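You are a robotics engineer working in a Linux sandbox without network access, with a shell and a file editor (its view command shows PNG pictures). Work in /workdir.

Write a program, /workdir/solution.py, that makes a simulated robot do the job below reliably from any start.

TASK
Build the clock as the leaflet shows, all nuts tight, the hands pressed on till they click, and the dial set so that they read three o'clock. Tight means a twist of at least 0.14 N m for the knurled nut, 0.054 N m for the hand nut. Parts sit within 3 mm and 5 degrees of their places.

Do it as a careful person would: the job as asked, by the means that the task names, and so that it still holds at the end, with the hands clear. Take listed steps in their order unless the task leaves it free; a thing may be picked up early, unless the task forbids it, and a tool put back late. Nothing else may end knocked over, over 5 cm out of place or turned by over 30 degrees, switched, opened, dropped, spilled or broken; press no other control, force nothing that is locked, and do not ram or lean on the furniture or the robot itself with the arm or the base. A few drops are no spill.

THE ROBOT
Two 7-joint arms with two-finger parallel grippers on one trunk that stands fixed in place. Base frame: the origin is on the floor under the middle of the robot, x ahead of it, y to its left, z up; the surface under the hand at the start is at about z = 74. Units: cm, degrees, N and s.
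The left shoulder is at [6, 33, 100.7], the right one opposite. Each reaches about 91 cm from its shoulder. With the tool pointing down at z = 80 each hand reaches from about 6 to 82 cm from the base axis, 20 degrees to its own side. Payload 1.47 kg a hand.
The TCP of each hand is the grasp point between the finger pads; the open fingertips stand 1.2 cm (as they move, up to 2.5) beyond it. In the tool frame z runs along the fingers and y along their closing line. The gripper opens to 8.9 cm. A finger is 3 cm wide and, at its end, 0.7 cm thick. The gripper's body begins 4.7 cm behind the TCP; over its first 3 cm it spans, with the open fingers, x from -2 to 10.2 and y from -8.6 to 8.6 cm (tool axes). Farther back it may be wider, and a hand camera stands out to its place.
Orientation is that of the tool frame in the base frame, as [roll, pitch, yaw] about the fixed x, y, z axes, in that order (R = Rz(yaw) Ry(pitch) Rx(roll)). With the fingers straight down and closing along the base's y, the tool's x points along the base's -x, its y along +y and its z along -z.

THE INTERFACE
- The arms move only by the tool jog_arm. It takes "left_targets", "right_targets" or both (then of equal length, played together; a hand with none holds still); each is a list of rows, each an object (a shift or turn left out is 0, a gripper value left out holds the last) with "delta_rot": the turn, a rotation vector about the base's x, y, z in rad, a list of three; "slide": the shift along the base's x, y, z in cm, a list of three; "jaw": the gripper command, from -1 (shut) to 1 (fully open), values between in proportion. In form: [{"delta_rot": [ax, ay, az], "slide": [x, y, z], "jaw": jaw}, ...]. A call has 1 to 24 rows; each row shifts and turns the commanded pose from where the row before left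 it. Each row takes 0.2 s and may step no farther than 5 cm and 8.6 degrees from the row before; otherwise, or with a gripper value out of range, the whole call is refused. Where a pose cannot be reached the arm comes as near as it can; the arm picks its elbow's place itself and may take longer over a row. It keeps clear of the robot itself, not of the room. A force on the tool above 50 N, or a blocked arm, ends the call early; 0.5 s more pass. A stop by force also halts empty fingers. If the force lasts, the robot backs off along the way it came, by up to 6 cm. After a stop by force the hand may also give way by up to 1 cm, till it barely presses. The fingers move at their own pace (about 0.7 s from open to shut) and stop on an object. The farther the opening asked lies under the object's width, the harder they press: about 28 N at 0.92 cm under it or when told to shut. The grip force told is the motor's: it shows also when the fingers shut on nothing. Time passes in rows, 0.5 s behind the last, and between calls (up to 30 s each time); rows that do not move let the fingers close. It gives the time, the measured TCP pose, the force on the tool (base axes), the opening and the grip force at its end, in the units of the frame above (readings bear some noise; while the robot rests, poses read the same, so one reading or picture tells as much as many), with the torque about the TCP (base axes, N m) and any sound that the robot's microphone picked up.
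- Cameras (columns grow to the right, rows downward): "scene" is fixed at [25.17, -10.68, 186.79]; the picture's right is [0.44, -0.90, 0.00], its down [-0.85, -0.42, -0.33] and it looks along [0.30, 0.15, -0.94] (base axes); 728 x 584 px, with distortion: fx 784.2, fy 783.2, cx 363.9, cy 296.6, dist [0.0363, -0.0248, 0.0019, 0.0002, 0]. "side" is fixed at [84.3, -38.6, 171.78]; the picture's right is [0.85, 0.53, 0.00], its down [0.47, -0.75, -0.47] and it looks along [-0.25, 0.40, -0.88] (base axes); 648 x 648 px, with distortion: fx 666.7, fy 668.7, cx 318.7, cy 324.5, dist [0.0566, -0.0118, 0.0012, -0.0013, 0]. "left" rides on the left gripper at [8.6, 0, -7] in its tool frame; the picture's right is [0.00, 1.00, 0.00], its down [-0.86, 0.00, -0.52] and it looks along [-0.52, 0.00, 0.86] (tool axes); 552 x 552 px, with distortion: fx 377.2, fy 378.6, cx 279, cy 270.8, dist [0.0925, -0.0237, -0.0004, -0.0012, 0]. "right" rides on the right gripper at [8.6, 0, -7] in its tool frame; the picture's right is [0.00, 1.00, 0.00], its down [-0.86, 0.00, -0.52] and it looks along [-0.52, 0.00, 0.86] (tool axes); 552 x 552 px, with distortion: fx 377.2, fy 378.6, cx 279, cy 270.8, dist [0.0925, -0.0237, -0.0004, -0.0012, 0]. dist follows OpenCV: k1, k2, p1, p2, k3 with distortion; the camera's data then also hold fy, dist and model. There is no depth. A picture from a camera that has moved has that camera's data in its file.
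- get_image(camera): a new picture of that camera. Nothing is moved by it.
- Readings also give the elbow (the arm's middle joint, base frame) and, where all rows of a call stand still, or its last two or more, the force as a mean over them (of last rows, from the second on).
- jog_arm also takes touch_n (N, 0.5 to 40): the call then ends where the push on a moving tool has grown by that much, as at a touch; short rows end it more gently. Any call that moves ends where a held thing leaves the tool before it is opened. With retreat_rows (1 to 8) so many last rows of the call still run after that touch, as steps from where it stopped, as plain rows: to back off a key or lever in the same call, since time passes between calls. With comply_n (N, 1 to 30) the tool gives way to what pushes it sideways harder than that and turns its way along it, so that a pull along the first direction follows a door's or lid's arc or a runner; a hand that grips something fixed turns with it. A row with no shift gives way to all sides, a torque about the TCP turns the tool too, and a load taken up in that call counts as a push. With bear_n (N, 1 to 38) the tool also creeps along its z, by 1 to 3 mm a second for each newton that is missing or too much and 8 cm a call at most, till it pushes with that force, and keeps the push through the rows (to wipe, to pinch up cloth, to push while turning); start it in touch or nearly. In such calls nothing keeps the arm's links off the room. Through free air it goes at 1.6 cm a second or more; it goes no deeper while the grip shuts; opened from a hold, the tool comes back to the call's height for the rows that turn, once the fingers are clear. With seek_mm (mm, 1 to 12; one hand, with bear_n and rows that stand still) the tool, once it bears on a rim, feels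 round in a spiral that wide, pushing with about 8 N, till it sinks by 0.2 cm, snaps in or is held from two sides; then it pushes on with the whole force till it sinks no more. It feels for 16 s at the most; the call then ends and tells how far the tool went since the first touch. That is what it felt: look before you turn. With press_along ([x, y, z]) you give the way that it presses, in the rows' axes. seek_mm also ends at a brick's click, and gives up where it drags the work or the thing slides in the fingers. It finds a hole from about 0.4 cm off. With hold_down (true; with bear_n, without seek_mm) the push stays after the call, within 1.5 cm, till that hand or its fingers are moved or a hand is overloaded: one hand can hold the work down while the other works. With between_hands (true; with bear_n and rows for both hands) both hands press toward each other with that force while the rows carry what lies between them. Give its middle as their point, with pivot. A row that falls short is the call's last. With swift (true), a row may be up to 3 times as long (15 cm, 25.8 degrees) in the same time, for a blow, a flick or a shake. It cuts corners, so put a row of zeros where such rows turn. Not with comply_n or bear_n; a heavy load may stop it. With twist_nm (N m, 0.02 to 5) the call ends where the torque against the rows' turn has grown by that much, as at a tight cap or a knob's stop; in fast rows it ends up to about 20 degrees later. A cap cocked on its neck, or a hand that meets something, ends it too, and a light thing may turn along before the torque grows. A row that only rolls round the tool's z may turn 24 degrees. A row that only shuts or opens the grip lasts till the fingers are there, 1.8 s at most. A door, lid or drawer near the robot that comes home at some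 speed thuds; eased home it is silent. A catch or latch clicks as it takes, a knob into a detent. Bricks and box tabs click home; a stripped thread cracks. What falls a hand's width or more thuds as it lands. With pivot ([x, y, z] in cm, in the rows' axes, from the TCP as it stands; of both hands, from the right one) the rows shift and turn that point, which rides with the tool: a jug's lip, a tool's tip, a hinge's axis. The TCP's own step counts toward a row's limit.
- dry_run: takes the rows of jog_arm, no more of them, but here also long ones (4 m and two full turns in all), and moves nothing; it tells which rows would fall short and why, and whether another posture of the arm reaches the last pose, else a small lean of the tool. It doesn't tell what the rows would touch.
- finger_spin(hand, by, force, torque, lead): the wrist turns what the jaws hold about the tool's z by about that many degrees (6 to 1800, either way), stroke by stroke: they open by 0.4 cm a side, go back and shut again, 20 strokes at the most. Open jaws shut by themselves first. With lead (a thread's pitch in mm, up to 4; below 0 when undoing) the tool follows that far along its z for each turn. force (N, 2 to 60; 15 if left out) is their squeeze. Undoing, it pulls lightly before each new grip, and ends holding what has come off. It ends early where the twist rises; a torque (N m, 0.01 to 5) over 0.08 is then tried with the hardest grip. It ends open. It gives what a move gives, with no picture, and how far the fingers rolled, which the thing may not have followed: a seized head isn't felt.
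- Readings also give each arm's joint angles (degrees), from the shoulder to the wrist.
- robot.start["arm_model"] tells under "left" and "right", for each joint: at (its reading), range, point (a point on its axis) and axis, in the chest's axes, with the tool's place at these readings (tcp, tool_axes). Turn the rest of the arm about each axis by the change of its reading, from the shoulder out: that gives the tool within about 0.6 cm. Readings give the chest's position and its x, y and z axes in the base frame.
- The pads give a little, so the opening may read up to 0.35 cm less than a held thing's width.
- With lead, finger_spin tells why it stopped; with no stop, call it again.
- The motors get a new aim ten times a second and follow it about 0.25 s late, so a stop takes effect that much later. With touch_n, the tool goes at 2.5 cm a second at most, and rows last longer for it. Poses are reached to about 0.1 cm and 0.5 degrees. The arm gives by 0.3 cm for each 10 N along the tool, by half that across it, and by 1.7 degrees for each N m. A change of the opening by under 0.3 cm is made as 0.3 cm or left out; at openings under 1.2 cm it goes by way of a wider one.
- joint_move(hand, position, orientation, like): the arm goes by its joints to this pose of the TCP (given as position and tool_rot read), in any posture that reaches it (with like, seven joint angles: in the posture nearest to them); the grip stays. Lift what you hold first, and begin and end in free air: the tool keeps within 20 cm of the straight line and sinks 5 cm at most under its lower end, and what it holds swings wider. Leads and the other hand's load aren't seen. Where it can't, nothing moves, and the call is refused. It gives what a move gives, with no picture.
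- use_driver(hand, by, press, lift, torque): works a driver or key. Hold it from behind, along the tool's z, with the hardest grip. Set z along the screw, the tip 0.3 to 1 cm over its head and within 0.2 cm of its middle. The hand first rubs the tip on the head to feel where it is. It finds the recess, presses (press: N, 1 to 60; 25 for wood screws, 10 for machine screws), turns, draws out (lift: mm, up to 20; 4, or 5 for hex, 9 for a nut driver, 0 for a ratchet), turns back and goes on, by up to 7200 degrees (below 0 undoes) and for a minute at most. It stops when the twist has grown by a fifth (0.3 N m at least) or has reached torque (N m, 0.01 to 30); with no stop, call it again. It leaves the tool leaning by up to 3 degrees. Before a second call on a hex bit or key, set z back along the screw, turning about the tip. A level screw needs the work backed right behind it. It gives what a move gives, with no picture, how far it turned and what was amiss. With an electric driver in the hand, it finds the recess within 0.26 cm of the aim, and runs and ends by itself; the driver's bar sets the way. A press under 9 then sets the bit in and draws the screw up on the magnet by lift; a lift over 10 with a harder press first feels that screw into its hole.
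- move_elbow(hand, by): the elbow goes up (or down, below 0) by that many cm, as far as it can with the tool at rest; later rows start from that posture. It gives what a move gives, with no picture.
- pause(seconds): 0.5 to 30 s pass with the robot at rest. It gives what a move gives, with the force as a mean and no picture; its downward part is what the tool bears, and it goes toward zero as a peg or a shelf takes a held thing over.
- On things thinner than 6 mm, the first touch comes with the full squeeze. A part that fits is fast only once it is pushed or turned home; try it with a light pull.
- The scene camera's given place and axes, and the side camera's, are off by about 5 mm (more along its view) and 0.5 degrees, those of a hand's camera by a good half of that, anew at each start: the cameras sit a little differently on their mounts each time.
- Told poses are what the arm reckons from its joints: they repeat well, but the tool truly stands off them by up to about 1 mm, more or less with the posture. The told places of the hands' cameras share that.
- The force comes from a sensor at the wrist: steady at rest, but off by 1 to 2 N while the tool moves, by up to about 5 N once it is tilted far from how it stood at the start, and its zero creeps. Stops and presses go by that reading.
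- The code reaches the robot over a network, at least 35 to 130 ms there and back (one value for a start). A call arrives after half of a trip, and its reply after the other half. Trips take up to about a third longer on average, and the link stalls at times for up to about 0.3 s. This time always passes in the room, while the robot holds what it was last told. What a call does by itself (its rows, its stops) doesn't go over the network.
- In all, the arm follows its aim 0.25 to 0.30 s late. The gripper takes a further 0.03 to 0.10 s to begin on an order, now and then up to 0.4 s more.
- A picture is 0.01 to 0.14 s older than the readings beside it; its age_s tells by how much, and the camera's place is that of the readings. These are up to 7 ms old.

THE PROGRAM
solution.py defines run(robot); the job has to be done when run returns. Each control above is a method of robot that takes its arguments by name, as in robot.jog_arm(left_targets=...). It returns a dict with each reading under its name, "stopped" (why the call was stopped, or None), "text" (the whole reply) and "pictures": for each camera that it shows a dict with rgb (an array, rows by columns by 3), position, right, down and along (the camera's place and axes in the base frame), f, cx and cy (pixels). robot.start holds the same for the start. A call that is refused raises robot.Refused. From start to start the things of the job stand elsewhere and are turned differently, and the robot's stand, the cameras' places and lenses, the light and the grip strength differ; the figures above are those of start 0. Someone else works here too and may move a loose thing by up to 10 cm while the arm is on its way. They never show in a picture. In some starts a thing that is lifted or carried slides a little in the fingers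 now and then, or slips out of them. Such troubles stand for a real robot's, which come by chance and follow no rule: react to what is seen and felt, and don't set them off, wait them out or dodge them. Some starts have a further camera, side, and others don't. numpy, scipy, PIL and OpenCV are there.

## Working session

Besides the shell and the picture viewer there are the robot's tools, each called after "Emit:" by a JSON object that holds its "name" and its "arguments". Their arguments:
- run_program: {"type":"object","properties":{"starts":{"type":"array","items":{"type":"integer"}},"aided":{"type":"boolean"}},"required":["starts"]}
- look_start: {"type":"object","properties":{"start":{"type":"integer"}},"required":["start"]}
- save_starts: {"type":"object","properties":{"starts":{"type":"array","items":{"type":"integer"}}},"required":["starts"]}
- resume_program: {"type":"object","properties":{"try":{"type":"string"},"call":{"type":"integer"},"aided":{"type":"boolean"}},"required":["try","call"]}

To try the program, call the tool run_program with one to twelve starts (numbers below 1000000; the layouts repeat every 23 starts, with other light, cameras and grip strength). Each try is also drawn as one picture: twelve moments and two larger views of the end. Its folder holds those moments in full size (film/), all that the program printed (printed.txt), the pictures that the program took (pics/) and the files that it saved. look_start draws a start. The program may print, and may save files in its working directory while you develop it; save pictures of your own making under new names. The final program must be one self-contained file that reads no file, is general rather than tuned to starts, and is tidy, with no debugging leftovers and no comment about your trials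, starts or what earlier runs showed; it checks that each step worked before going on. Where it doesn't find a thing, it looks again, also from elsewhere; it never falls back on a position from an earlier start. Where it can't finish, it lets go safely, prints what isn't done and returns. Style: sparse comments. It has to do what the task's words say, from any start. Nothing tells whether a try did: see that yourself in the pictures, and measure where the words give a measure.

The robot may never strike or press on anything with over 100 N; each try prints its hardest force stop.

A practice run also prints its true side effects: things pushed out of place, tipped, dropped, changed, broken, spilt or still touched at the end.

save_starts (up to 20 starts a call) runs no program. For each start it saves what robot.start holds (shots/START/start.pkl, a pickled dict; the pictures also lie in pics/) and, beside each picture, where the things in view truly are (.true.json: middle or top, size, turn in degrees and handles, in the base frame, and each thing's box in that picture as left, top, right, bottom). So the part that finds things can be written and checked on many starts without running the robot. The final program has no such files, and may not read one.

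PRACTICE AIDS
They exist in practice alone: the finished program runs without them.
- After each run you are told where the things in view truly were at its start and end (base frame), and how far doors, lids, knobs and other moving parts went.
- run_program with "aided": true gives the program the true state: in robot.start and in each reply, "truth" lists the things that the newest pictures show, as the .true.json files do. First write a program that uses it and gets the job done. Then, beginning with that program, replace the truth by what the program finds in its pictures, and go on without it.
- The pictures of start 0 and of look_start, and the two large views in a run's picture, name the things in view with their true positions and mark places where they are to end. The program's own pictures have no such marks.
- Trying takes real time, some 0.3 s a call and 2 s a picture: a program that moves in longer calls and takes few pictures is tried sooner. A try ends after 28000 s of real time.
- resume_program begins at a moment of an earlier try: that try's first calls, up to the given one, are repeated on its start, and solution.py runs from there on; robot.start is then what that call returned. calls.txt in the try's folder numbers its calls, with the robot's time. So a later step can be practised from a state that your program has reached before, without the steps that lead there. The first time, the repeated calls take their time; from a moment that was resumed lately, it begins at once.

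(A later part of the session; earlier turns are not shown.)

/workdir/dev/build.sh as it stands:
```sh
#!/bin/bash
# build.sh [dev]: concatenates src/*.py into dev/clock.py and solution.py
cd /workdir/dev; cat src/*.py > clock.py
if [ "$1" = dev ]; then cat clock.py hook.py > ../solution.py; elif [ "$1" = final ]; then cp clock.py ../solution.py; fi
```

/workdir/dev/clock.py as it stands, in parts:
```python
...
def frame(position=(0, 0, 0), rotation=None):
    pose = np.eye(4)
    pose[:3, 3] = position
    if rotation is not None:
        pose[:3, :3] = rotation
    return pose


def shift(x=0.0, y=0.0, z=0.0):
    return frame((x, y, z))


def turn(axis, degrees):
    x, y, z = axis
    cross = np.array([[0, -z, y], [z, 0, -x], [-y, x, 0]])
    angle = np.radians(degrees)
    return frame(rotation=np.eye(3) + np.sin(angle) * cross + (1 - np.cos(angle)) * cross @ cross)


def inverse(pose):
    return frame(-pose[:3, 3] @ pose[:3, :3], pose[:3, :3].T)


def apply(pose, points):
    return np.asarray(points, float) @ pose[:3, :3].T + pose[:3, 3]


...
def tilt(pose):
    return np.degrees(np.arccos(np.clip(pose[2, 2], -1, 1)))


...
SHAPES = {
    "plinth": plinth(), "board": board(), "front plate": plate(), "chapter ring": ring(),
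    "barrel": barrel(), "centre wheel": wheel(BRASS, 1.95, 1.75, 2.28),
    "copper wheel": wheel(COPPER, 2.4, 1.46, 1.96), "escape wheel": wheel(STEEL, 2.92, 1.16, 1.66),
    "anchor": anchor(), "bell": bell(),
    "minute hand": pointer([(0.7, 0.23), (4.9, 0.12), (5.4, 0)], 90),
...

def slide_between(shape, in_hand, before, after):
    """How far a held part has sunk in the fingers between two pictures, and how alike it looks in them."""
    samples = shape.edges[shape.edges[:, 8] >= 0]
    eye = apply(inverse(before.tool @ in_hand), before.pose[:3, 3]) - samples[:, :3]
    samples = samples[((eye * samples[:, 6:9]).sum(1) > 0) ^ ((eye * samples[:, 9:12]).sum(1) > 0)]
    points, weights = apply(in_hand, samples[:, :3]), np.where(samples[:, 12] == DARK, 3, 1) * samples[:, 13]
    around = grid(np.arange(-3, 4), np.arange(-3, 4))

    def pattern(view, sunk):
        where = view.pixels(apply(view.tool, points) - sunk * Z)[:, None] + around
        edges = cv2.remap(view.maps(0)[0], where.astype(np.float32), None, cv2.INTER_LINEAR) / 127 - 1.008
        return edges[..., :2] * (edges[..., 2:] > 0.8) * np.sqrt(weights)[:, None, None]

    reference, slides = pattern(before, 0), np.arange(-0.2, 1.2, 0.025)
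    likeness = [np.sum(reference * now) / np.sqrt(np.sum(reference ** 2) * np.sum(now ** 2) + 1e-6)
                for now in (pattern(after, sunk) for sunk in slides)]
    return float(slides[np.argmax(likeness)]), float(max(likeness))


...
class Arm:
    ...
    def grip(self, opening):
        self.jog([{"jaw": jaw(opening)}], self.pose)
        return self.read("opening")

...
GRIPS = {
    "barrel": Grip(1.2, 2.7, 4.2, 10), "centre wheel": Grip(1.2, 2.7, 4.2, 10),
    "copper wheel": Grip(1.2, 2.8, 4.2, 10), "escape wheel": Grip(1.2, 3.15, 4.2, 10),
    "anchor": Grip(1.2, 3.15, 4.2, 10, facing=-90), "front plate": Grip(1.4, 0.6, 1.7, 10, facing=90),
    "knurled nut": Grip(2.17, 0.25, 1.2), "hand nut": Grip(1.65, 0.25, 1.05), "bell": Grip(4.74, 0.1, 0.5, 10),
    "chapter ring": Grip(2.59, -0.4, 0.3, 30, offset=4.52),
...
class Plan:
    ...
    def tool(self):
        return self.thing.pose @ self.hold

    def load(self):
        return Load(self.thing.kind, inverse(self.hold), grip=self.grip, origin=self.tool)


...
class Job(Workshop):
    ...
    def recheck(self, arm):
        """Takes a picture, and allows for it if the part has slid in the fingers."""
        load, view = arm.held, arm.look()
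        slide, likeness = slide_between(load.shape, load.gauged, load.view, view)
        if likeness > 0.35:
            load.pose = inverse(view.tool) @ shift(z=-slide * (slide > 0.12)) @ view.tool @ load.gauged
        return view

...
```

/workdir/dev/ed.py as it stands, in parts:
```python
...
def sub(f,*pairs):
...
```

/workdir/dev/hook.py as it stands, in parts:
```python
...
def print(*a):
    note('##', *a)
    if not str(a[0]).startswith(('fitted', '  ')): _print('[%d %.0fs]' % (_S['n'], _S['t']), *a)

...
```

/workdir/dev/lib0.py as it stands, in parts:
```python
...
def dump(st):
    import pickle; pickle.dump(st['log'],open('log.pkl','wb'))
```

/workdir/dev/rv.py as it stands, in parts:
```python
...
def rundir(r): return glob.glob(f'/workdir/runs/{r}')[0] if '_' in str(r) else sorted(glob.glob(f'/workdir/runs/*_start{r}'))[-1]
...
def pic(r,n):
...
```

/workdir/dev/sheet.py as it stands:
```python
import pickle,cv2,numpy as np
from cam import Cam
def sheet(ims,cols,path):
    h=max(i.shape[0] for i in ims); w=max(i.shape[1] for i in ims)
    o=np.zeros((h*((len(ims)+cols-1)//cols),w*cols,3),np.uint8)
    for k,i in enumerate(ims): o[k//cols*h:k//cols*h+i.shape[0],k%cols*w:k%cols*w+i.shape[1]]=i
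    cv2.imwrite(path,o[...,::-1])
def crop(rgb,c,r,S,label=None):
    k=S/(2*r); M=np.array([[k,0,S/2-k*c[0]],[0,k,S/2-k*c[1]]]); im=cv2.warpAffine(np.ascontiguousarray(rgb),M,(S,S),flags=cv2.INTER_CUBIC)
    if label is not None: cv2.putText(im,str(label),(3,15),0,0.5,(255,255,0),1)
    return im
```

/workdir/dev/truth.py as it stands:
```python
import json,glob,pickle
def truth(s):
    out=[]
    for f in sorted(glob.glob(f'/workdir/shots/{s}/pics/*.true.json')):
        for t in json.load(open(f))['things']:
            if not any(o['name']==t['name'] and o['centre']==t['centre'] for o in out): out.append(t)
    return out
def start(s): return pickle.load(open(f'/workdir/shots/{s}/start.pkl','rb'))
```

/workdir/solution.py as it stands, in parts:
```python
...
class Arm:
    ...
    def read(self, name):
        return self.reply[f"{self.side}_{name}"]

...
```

```bash
cd /workdir; echo '{}' > dev/cfg.json; ls runs | tail -30; cat dev/rv.py; cat dev/t14.py; grep -h -E "^(gauge|recheck)" runs/021_start70/trace.txt | cut -c1-170 | tail -12
```

```text
011_start58
012_start58
014_start46
014_start50
015_start48
015_start51
015_start52
015_start58
016_start47
016_start49
016_start53
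016_start57
016_start59
016_start60
017_start47
017_start53
017_start57
017_start60
018_start60
019_start53
019_start60
019_start72
019_start82
020_start53
021_start70
021_start73
021_start77
021_start78
021_start79
022_start70
# helpers for looking into a run's folder
from clock import *
import pickle,glob,sys,time,json,os
from sheet import sheet,crop
np.set_printoptions(precision=2,suppress=True,linewidth=170)
NAME={'clock plinth':'plinth','wheel board':'board','spring barrel':'barrel','clock anchor':'anchor','clock bell':'bell'}
def rundir(r): return glob.glob(f'/workdir/runs/{r}')[0] if '_' in str(r) else sorted(glob.glob(f'/workdir/runs/*_start{r}'))[-1]
_st={}
def state(r,n=None):
    d=rundir(r); fs=sorted(glob.glob(d+'/state*.pkl'),key=lambda f:int(f.split('state')[-1][:-4]))
    f=[x for x in fs if n is None or int(x.split('state')[-1][:-4])<=n]; f=f[-1] if f else fs[0]
    if f not in _st: _st[f]=pickle.load(open(f,'rb'))
    return _st[f]
def pic(r,n):
    d=rundir(r); p,T,rep=pickle.load(open(d+'/p%04d.pkl'%n,'rb')); p['rgb']=cv2.imdecode(p['rgb'],1)
    import re; w={'l':OPEN,'r':OPEN}
    for l in open(d+'/trace.txt'):
        if m:=re.match(r'   \.\d+ \d+s \S+ ([lr])\d+ .* w([\d.]+) J',l): w[m[1]]=float(m[2])
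        if l.startswith('   .%d pic'%n): side=l.split()[-1]; break
    a=state(r)['arms'][side=='right']
    for t in T: t['kind']=NAME.get(t['name'],t['name'])
    v=View(p,a['mount'],a['green'],w[side[0]],side); v.T=T; v.rep=rep
    return v
def true_pose(v,kind,near=None):
    C=[t for t in v.T if t['kind']==kind]
    if not C: return None
    t=min(C,key=lambda t:0 if near is None else np.linalg.norm(np.subtract(t['centre'],near)))
    sh=SHAPES[kind]; c=(sh.cloud.min(0)+sh.cloud.max(0))/2
    return frame(t['centre'])@turn(Z,t['yaw'])@frame(-c)
def overlay(v,shape,pose,size=300,label=None,r=None):
    E=shape.edges; eye=apply(inverse(pose),v.pose[:3,3])-E[:,:3]; k=((eye*E[:,6:9]).sum(1)>0)^((eye*E[:,9:12]).sum(1)>0)
    u=v.pixels(apply(pose,E[k,:3])); c=(u.max(0)+u.min(0))/2; r=r or np.ptp(u,axis=0).max()*.65+4
    im=crop(v.rgb,c,r,size,label)
    for q in (u-c)*size/2/r+size/2: cv2.circle(im,tuple(np.round(q*16).astype(int)),16,(255,0,255),-1,cv2.LINE_AA,4)
    return im
def show(ims,cols=None): sheet(ims,cols or min(len(ims),3),'/workdir/view/a.png')
def pics(r): return sorted(int(f[-8:-4]) for f in glob.glob(rundir(r)+'/p[0-9]*.pkl'))
def survey_views(r): return [pic(r,n) for n in pics(r)[:12]]
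def all_truth(V):
    out=[]
    for v in V:
        for t in v.T:
            if not any(o['name']==t['name'] and np.linalg.norm(np.subtract(o['centre'],t['centre']))<.5 for o in out): out.append(t)
    return out
KINDS=[s.kind for s in STEPS]
import truth as TR
def unplain(v):
    if isinstance(v,list): return [unplain(x) for x in v]
    if isinstance(v,tuple) and v and isinstance(v[0],str) and v[0]=='@':
        o=object.__new__(globals()[v[1]]); o.__dict__.update({k:unplain(x) for k,x in v[2].items()}); return o
    return v
def job(r,n=None):
    st=state(r,n); j=object.__new__(Job); j.__dict__.update({k:unplain(v) for k,v in st.items()}); j.arms=[object.__new__(Arm) for _ in range(2)]
    j.todo=STEPS[-len(j.todo):]
    for a,d in zip(j.arms,st['arms']): a.__dict__.update(d)
    return j
def topmap(j,k=6):
    im=np.zeros((len(CELL_XS)*k,len(CELL_YS)*k,3),np.uint8); im[...,1]=cv2.resize(j.ground.bare.reshape(len(CELL_XS),-1).astype(np.uint8)*70,None,fx=k,fy=k,interpolation=0)
    def put(c,col):
        for p in c: cv2.circle(im,(int((p[1]-CELL_YS[0]+.5)*k),int((p[0]-CELL_XS[0]+.5)*k)),1,col(p),-1)
    put(np.vstack([j.ground.low,j.ground.bulky]),lambda p:(255,int(min(255,(p[2]-74)*12)),0))
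    for t in [j.plinth]+j.loose: put(t.cloud(),lambda p:(90,140,255))
    return np.ascontiguousarray(im[::-1,::-1])
from rv import *
ims=[]
for r,a,b in (('021_start70',458,463),):
    A,B=pic(r,a),pic(r,b)
    for v in (A,B):
        P=true_pose(v,'hand nut'); print((inverse(v.tool)@P)[:3,3],[t for t in v.T if t['kind']=='hand nut'])
    H=inverse(A.tool)@shift(45.01,3.09,73.96)
    print(slide_between(SHAPES['hand nut'],H,A,B))
    ims+=[overlay(v,SHAPES['hand nut'],v.tool@H,380,r=60) for v in (A,B)]
show(ims,2)
recheck(0.1s): slid 0.00 knurled nut at [67.06 12.18 82.53] y29 t0 | err [-0.14 -0.02  0.03] y0.0 true tilt 0 foot 82.5
gauge(0.0s): s0.62 inhand [-0.01  4.55  2.06] lean 0.0 chapter ring at [ 68.63 -29.63  75.37] y-110 t0 | err [ 0.13  0.07 -0.08] y0.2 true tilt 0 foot 75.4
recheck(0.2s): slid 0.00 chapter ring at [60.9   3.35 86.83] y-91 t0 | err [ 0.1   0.05 -0.02] y0.2 true tilt 0 foot 86.8
recheck(0.1s): slid 0.00 chapter ring at [61.11  3.49 83.35] y-91 t0 | err [ 0.11 -0.01  0.  ] y0.2 true tilt 0 foot 83.4
gauge(0.0s): s0.79 inhand [-0.76  0.01  2.84] lean 2.1 hour hand at [77.61 22.56 74.24] y-156 t3 | err [-0.11 -0.08  0.19] y0.6 true tilt 0 foot 74.0
recheck(0.2s): slid 0.00 hour hand at [60.95  3.48 86.73] y-91 t0 | err [ 0.01 -0.07  0.22] y0.7 true tilt 3 foot 86.4
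gauge(0.1s): s0.81 inhand [0.2  0.   2.82] lean 3.6 minute hand at [44.34 40.09 74.34] y-115 t1 | err [ 0.15 -0.12  0.35] y-0.2 true tilt 0 foot 74.0
recheck(0.2s): slid 0.00 minute hand at [60.92  3.26 86.81] y-91 t0 | err [0.16 0.01 0.41] y0.1 true tilt 1 foot 86.4
recheck(0.1s): slid 0.00 minute hand at [61.17  3.34 84.02] y-91 t1 | err [ 0.11 -0.    0.33] y0.1 true tilt 2 foot 83.6
gauge(0.0s): s0.80 inhand [-1.15 -0.01  2.89] lean 20.0 hand nut at [75.63 -0.68 74.  ] y-0 t0 | err [-0.16  0.02 -0.06] y0.0 true tilt 0 foot 74.0
gauge(0.0s): s0.75 inhand [-0.13  0.    2.72] lean 0.0 hand nut at [45.01  3.09 73.96] y45 t0 | err [-0.19  0.09 -0.1 ] y0.0 true tilt 0 foot 74.0
recheck(0.2s): slid 0.00 hand nut at [61.26  3.28 86.82] y59 t0 | err [-0.24  0.09 -0.24] y0.0 true tilt 0 foot 87.0
```

```bash
cd /workdir/dev; cat > t15.py <<'E'
from rv import *
import re
def pairs(runs):
    out=[]
    for r in runs:
        last=None; g=None
        for l in open(rundir(r)+'/trace.txt'):
            if m:=re.match(r'   \.(\d+) pic',l): last=int(m[1])
            if l.startswith('gauge'):
                m=re.match(r'gauge\S+ s(\S+) inhand \[(.*?)\] lean (\S+) (.*?) at \[(.*?)\] y(\S+) t(\S+)',l)
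                g=(last,m[4],np.array(m[5].split(),float),float(m[6]),float(m[7]))
            if l.startswith('recheck') and g and g[1] in l: out.append((r,g,last,float(l.split()[2])))
    return out
RUNS=[os.path.basename(d) for d in sorted(glob.glob('/workdir/runs/0[12]*')) if os.path.basename(d)[:3]>='016' and os.path.exists(d+'/trace.txt') and glob.glob(d+'/state*.pkl')]
if __name__=='__main__':
  P=pairs(RUNS); print(len(P)); rows=[]
  for r,g,n,slid in P:
    try: A,B=pic(r,g[0]),pic(r,n)
    except Exception as e: continue
    def tr(v):
        C=[t for t in v.T if t['kind']==g[1]]
        return min(C,key=lambda t:np.linalg.norm(t['centre']-v.tool[:3,3])) if C else None
    a,b=tr(A),tr(B)
    if not a or not b: continue
    d=apply(inverse(B.tool),b['centre'])-apply(inverse(A.tool),a['centre'])
    rows.append((r,g,n,slid,d,a['tilt'],b['tilt'],180-tilt(A.tool),180-tilt(B.tool)))
  pickle.dump(rows,open('slides.pkl','wb'))
  D=np.array([x[4] for x in rows]); print(len(rows),np.median(D,0),np.percentile(np.abs(D),[50,75,90],axis=0))
  for x in rows:
    if abs(x[4][2])>.17 or x[3]>0 or x[6]>2 or np.hypot(*x[4][:2])>.3: print(x[0][1:],x[1][1][:8],x[1][0],x[2],'slid',x[3],x[4],'tilt',x[5],x[6],'tool %.0f %.0f'%x[7:])
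E
OMP_NUM_THREADS=1 python t15.py
```

```text
425
425 [ 0.   -0.   -0.01] [[0.06 0.06 0.03]
 [0.11 0.12 0.05]
 [0.2  0.18 0.08]]
16_start47 bell 273 277 slid 0.0 [ 0.04 -0.02 -0.  ] tilt 13 4 tool 16 1
16_start47 bell 273 280 slid 0.0 [ 0.07  0.02 -0.01] tilt 13 3 tool 16 0
16_start47 hour han 389 393 slid 0.0 [-0.13 -0.04  0.02] tilt 0 5 tool 3 2
16_start53 barrel 37 51 slid 0.15 [-0.13  0.07 -0.06] tilt 1 9 tool 10 10
16_start53 barrel 37 54 slid 0.15 [-0.11  0.06 -0.03] tilt 1 9 tool 10 10
16_start53 barrel 37 57 slid 0.25 [-0.24  0.1  -0.07] tilt 1 12 tool 10 10
16_start53 barrel 37 60 slid 0.2 [-0.2   0.06 -0.04] tilt 1 12 tool 10 10
16_start53 barrel 37 63 slid 0.2 [-0.21  0.15 -0.08] tilt 1 12 tool 10 10
16_start53 barrel 37 66 slid 0.2 [-0.19  0.1  -0.05] tilt 1 12 tool 10 10
16_start53 barrel 37 70 slid 0.23 [-0.19  0.11 -0.07] tilt 1 12 tool 10 10
16_start53 barrel 37 73 slid 0.23 [-0.22  0.13 -0.1 ] tilt 1 12 tool 10 10
16_start53 barrel 37 76 slid 0.22 [-0.19  0.05 -0.1 ] tilt 1 12 tool 10 10
16_start53 barrel 37 79 slid 0.27 [-0.19  0.07 -0.1 ] tilt 1 12 tool 10 10
16_start53 barrel 37 82 slid 0.25 [-0.22  0.08 -0.12] tilt 1 12 tool 10 10
16_start53 barrel 127 141 slid 0.0 [-0.1  -0.09  0.02] tilt 1 7 tool 0 0
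16_start53 barrel 127 144 slid 0.0 [-0.06 -0.08  0.01] tilt 1 8 tool 0 0
16_start53 barrel 127 147 slid 0.0 [-0.08 -0.08 -0.08] tilt 1 10 tool 0 0
16_start53 barrel 127 150 slid 0.0 [-0.07 -0.1  -0.09] tilt 1 10 tool 0 0
16_start53 barrel 127 153 slid 0.0 [-0.11 -0.09 -0.05] tilt 1 10 tool 0 0
16_start53 barrel 127 156 slid 0.0 [-0.08 -0.1  -0.02] tilt 1 10 tool 0 0
16_start53 barrel 127 160 slid 0.0 [-0.03 -0.07 -0.11] tilt 1 10 tool 0 0
16_start53 barrel 127 163 slid 0.0 [-0.07 -0.04 -0.05] tilt 1 11 tool 0 0
16_start53 barrel 127 166 slid 0.0 [-0.02 -0.08 -0.04] tilt 1 10 tool 0 0
16_start53 barrel 127 169 slid 0.0 [-0.07 -0.08 -0.1 ] tilt 1 12 tool 0 0
16_start53 barrel 127 172 slid 0.0 [-0.02 -0.06 -0.02] tilt 1 12 tool 0 0
16_start59 barrel 78 82 slid 0.0 [-0.15  0.03 -0.07] tilt 12 3 tool 7 9
17_start47 bell 245 249 slid 0.0 [ 0.09 -0.01 -0.04] tilt 13 3 tool 16 1
17_start47 bell 245 252 slid 0.0 [ 0.15  0.05 -0.03] tilt 13 3 tool 16 1
17_start53 copper w 142 149 slid 0.0 [0.01 0.32 0.01] tilt 0 0 tool 0 0
17_start57 hour han 412 416 slid 0.0 [-0.   -0.03  0.  ] tilt 0 4 tool 4 3
19_start53 hour han 417 422 slid 0.0 [-0.3  -0.1  -0.01] tilt 0 0 tool 0 0
19_start53 hour han 574 579 slid 0.0 [-0.03 -0.36  0.04] tilt 0 0 tool 0 0
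19_start60 knurled  309 313 slid 0.18 [-0.05  0.13  0.22] tilt 0 0 tool 0 0
19_start60 knurled  309 316 slid 0.15 [0.   0.19 0.23] tilt 0 0 tool 0 0
19_start60 hour han 409 421 slid 0.0 [ 0.1  -0.12 -0.29] tilt 0 11 tool 3 4
19_start72 minute h 598 610 slid 0.0 [ 0.08 -0.03 -0.29] tilt 0 8 tool 5 4
19_start72 minute h 598 613 slid 0.98 [ 0.09 -0.12 -0.19] tilt 0 5 tool 5 4
19_start82 barrel 37 42 slid 0.0 [ 0.3  -0.14 -0.02] tilt 20 2 tool 13 8
19_start82 barrel 37 45 slid 0.0 [ 0.31 -0.12  0.07] tilt 20 2 tool 13 8
21_start70 barrel 37 41 slid 0.43 [-0.06 -0.19  0.46] tilt 1 1 tool 10 10
21_start70 barrel 37 44 slid 0.43 [-0.1  -0.15  0.46] tilt 1 0 tool 10 10
21_start70 anchor 134 139 slid 0.0 [ 0.26 -0.16 -0.03] tilt 1 1 tool 0 0
21_start70 anchor 134 142 slid 0.0 [ 0.3  -0.11 -0.  ] tilt 1 1 tool 0 0
21_start70 bell 234 238 slid 0.0 [-0.08 -0.08  0.04] tilt 13 3 tool 17 1
21_start70 bell 234 241 slid 0.0 [-0.08 -0.08  0.02] tilt 13 3 tool 17 1
21_start70 bell 234 245 slid 0.0 [-0.13 -0.06 -0.01] tilt 13 3 tool 17 1
21_start70 hour han 369 373 slid 0.0 [0.06 0.01 0.02] tilt 0 3 tool 4 2
21_start77 hour han 417 421 slid 0.0 [-0.01 -0.13 -0.04] tilt 0 4 tool 4 2
21_start77 minute h 453 458 slid 0.0 [-0.32  0.5   0.02] tilt 0 0 tool 0 0
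21_start79 knurled  222 226 slid 0.17 [-0.05 -0.    0.24] tilt 1 1 tool 0 0
21_start79 knurled  222 229 slid 0.18 [ 0.01 -0.01  0.21] tilt 1 1 tool 0 0
21_start79 knurled  374 378 slid 0.0 [-0.02 -0.35 -0.01] tilt 0 0 tool 0 0
```

```bash
cd /workdir/dev; cat ed.py; cat > e1.py <<'E'
from ed import sub
sub('c', 'def slide_between(shape, in_hand, before, after):', 'def slide_between(shape, in_hand, before, after, farthest):',
    'np.arange(-0.2, 1.2, 0.025)', 'np.arange(-0.4, farthest, 0.025)')
sub('g', 'slide_between(load.shape, load.gauged, load.view, view)', 'slide_between(load.shape, load.gauged, load.view, view, max(0.6, load.grip.high - load.grip.low))',
    'shift(z=-slide * (slide > 0.12))', 'shift(z=-slide * (abs(slide) > 0.12))')
E
python e1.py; ./build.sh; cat > t16.py <<'E'
from t15 import *
rows=pickle.load(open('slides.pkl','rb'))
for r,g,n,slid,d,*rest in rows:
    if r[:9] in('016_start',) and r.endswith('53'): continue
    A,B=pic(r,g[0]),pic(r,n)
    H=inverse(A.tool)@frame(g[2])@turn(Z,g[3])
    if g[4]>5: continue
    s,l=slide_between(SHAPES[g[1]],H,A,B,max(.6,GRIPS[g[1]].high-GRIPS[g[1]].low))
    if abs(s)>.1 or abs(d[2])>.13 or l<.35: print(r[1:],g[1][:9],g[0],n,'%.2f like %.2f true %.2f'%(s,l,d[2]))
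E
OMP_NUM_THREADS=1 python t16.py
```

```text
import sys
def sub(f,*pairs):
    p='/workdir/dev/'+(f if '.' in f else 'src/'+{'a':'a_base','b':'b_shapes','c':'c_vision','d':'d_find','e':'e_arm','f':'f_plan','g':'g_job'}[f]+'.py'); s=open(p).read()
    for a,b in zip(pairs[::2],pairs[1::2]):
        if isinstance(a,tuple):
            i=s.index(a[0]); j=s.index(a[1],i+1) if a[1] else len(s); s=s[:i]+b+s[j:]
        else:
            assert s.count(a)==1,(s.count(a),a); s=s.replace(a,b)
    open(p,'w').write(s)
19_start53 hour hand 574 579 -0.10 like 0.12 true 0.04
19_start60 knurled n 309 313 0.18 like 0.90 true 0.22
19_start60 knurled n 309 316 0.15 like 0.70 true 0.23
19_start60 hour hand 409 421 -0.02 like 0.62 true -0.29
19_start72 hour hand 535 540 -0.05 like 0.26 true 0.02
19_start72 minute ha 598 610 0.03 like 0.53 true -0.29
19_start72 minute ha 598 613 0.48 like 0.28 true -0.19
21_start70 barrel 37 41 0.43 like 0.72 true 0.46
21_start70 barrel 37 44 0.43 like 0.70 true 0.46
21_start70 hand nut 458 463 -0.20 like 0.60 true -0.14
21_start79 knurled n 222 226 0.18 like 0.97 true 0.24
21_start79 knurled n 222 229 0.18 like 0.96 true 0.21
```

```bash
cd /workdir/dev; ./build.sh final; python -c "import ast;ast.parse(open('../solution.py').read())"
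```

```text
(no output)
```

Emit:
{"name": "run_program", "arguments": {"starts": [84,85]}}

```text
start 84: the program ran to its end; ended at 1399 s after 528 calls; force stops 0; side effects: none; picture: runs/023_start84/film.png
truly, at the start (base frame, cm): clock plinth middle [52.5, -16.3, 79.7], turned 1.0 degrees; spring barrel middle [78.4, 21.0, 76.1], turned -148.0 degrees; centre wheel middle [44.2, 12.6, 77.1], turned -92.0 degrees; copper wheel middle [75.8, -3.1, 76.1], turned -141.0 degrees; escape wheel middle [74.3, -17.5, 76.1], turned -33.0 degrees; clock anchor middle [57.0, -3.3, 76.1], turned -175.0 degrees; front plate middle [60.4, -52.0, 75.5], turned 176.0 degrees; chapter ring middle [68.0, -39.8, 75.5], turned -110.0 degrees; clock bell middle [54.9, 27.1, 75.9], turned 63.0 degrees; knurled nut middle [68.7, -13.8, 74.6], turned 79.0 degrees; knurled nut middle [62.6, -55.0, 74.7], turned -12.0 degrees; hour hand middle [49.2, -3.8, 74.5], turned -16.0 degrees; minute hand middle [69.5, -7.7, 74.5], turned 177.0 degrees; hand nut middle [78.1, 6.6, 74.5], turned -31.0 degrees; knurled nut middle [58.4, -28.4, 74.6], turned 54.0 degrees; wheel board middle [51.5, 18.2, 75.2], turned -104.0 degrees
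truly, at the end (base frame, cm): clock plinth middle [52.1, -16.2, 79.7], turned 1.0 degrees; spring barrel middle [48.6, -17.8, 78.6], turned -128.0 degrees; centre wheel middle [52.1, -17.7, 78.6], turned -80.0 degrees; copper wheel middle [54.3, -19.8, 78.6], turned -86.0 degrees; escape wheel middle [56.7, -18.6, 78.6], turned -4.0 degrees; clock anchor middle [56.7, -16.1, 78.6], turned 1.0 degrees; front plate middle [52.1, -17.8, 81.6], turned -180.0 degrees; chapter ring middle [52.2, -17.7, 82.1], turned 0.0 degrees; clock bell middle [43.2, -11.9, 79.5], turned 33.0 degrees; knurled nut middle [59.9, -17.7, 81.8], turned 148.0 degrees; knurled nut middle [43.2, -11.8, 81.0], turned 34.0 degrees; hour hand middle [53.6, -17.7, 83.0], turned 1.0 degrees; minute hand middle [52.0, -15.3, 84.0], turned 1.0 degrees; hand nut middle [52.1, -17.7, 85.1], turned 71.0 degrees; knurled nut middle [44.3, -17.8, 81.8], turned 136.0 degrees; plate rest middle [55.1, -38.5, 74.7], turned -90.0 degrees
truly, parts that move: casket lid turns from 0 (shut) to 100 (open) degrees: -0 at the start, -0 to -0 on the way, -0 at the end
fitted the barrel
fitted the centre wheel
fitted the copper wheel
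fitted the escape wheel
fitted the anchor
fitted the front plate
fitted the knurled nut
fitted the knurled nut
fitted the bell
setback: the knurled nut is not where it was seen
setback: the knurled nut slipped out of the fingers
fitted the knurled nut
fitted the chapter ring
fitted the hour hand
fitted the minute hand
fitted the hand nut
the clock is built

start 85: the program ran to its end; ended at 1388 s after 527 calls; force stops 0; side effects: none; picture: runs/023_start85/film.png
truly, at the start (base frame, cm): clock plinth middle [58.5, 1.3, 79.7], turned -81.0 degrees; spring barrel middle [67.1, 51.4, 76.1], turned -177.0 degrees; centre wheel middle [71.9, 26.6, 76.1], turned -86.0 degrees; copper wheel middle [45.1, -4.1, 76.1], turned 0.0 degrees; escape wheel middle [50.4, 22.6, 77.1], turned -8.0 degrees; clock anchor middle [44.0, 27.8, 76.1], turned 76.0 degrees; front plate middle [39.3, -19.9, 76.0], turned 23.0 degrees; chapter ring middle [65.2, -20.8, 75.5], turned -89.0 degrees; clock bell middle [34.4, 29.9, 74.9], turned -168.0 degrees; knurled nut middle [71.5, 1.6, 74.6], turned 48.0 degrees; knurled nut middle [47.9, -37.6, 74.6], turned -122.0 degrees; hour hand middle [75.1, 36.0, 74.5], turned -104.0 degrees; minute hand middle [46.1, 50.2, 74.5], turned 21.0 degrees; hand nut middle [54.4, -21.5, 74.5], turned -17.0 degrees; knurled nut middle [42.6, -41.9, 74.6], turned 137.0 degrees; plate rest middle [45.9, -24.3, 74.7], turned -76.0 degrees
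truly, at the end (base frame, cm): clock plinth middle [58.3, 1.2, 79.7], turned -80.0 degrees; spring barrel middle [56.3, 4.4, 78.6], turned 121.0 degrees; centre wheel middle [56.9, 1.0, 78.6], turned -26.0 degrees; copper wheel middle [55.2, -1.5, 78.6], turned 49.0 degrees; escape wheel middle [56.8, -3.8, 78.6], turned 40.0 degrees; clock anchor middle [59.2, -3.4, 78.6], turned -81.0 degrees; front plate middle [56.9, 0.9, 81.6], turned 99.0 degrees; chapter ring middle [56.9, 0.9, 82.1], turned -81.0 degrees; clock bell middle [61.4, 10.7, 79.5], turned 56.0 degrees; knurled nut middle [61.3, 10.6, 81.0], turned -45.0 degrees; knurled nut middle [58.1, -6.8, 81.8], turned -38.0 degrees; hour hand middle [57.1, -0.6, 83.0], turned -81.0 degrees; minute hand middle [59.2, 1.3, 84.0], turned -80.0 degrees; hand nut middle [56.9, 0.9, 85.1], turned -13.0 degrees; knurled nut middle [55.6, 8.6, 81.8], turned 67.0 degrees; wheel board middle [57.9, 31.1, 75.2], turned -94.0 degrees
truly, parts that move: casket lid turns from 0 (shut) to 100 (open) degrees: -0 at the start, -0 to -0 on the way, -0 at the end
fitted the barrel
fitted the centre wheel
fitted the copper wheel
setback: the escape wheel slipped out of the fingers
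fitted the escape wheel
fitted the anchor
fitted the front plate
fitted the knurled nut
fitted the knurled nut
setback: the bell slipped out of the fingers
fitted the bell
fitted the knurled nut
fitted the chapter ring
fitted the hour hand
fitted the minute hand
fitted the hand nut
the clock is built
```

View /workdir/runs/023_start85/film.png

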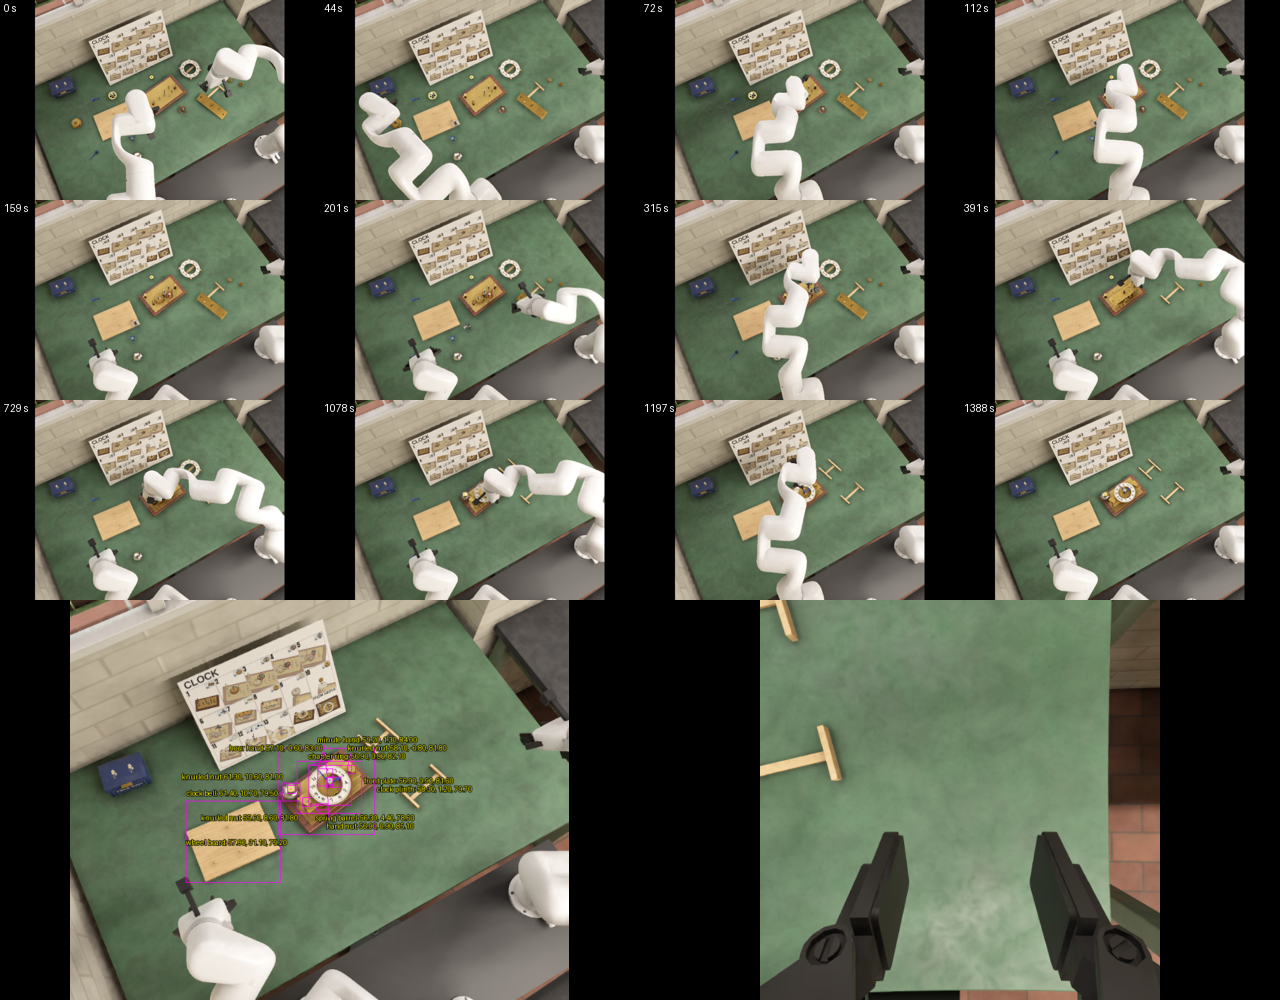

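```bash
cd /workdir; ls runs/023_start85 | head; cp solution.py dev/old/final_023.py; tail -5 runs/023_start85/calls.txt | cut -c1-300
```

```text
calls.txt
film
film.png
pics
printed.txt
solution.py
523 1381.9 s get_image
524 1382.9 s jog_arm
525 1384.7 s jog_arm
526 1386.1 s jog_arm
527 1388.4 s joint_move
```

```bash
cd /workdir/dev; echo '{"nospin": true}' > cfg.json; ./build.sh dev
```

```text
(no output)
```

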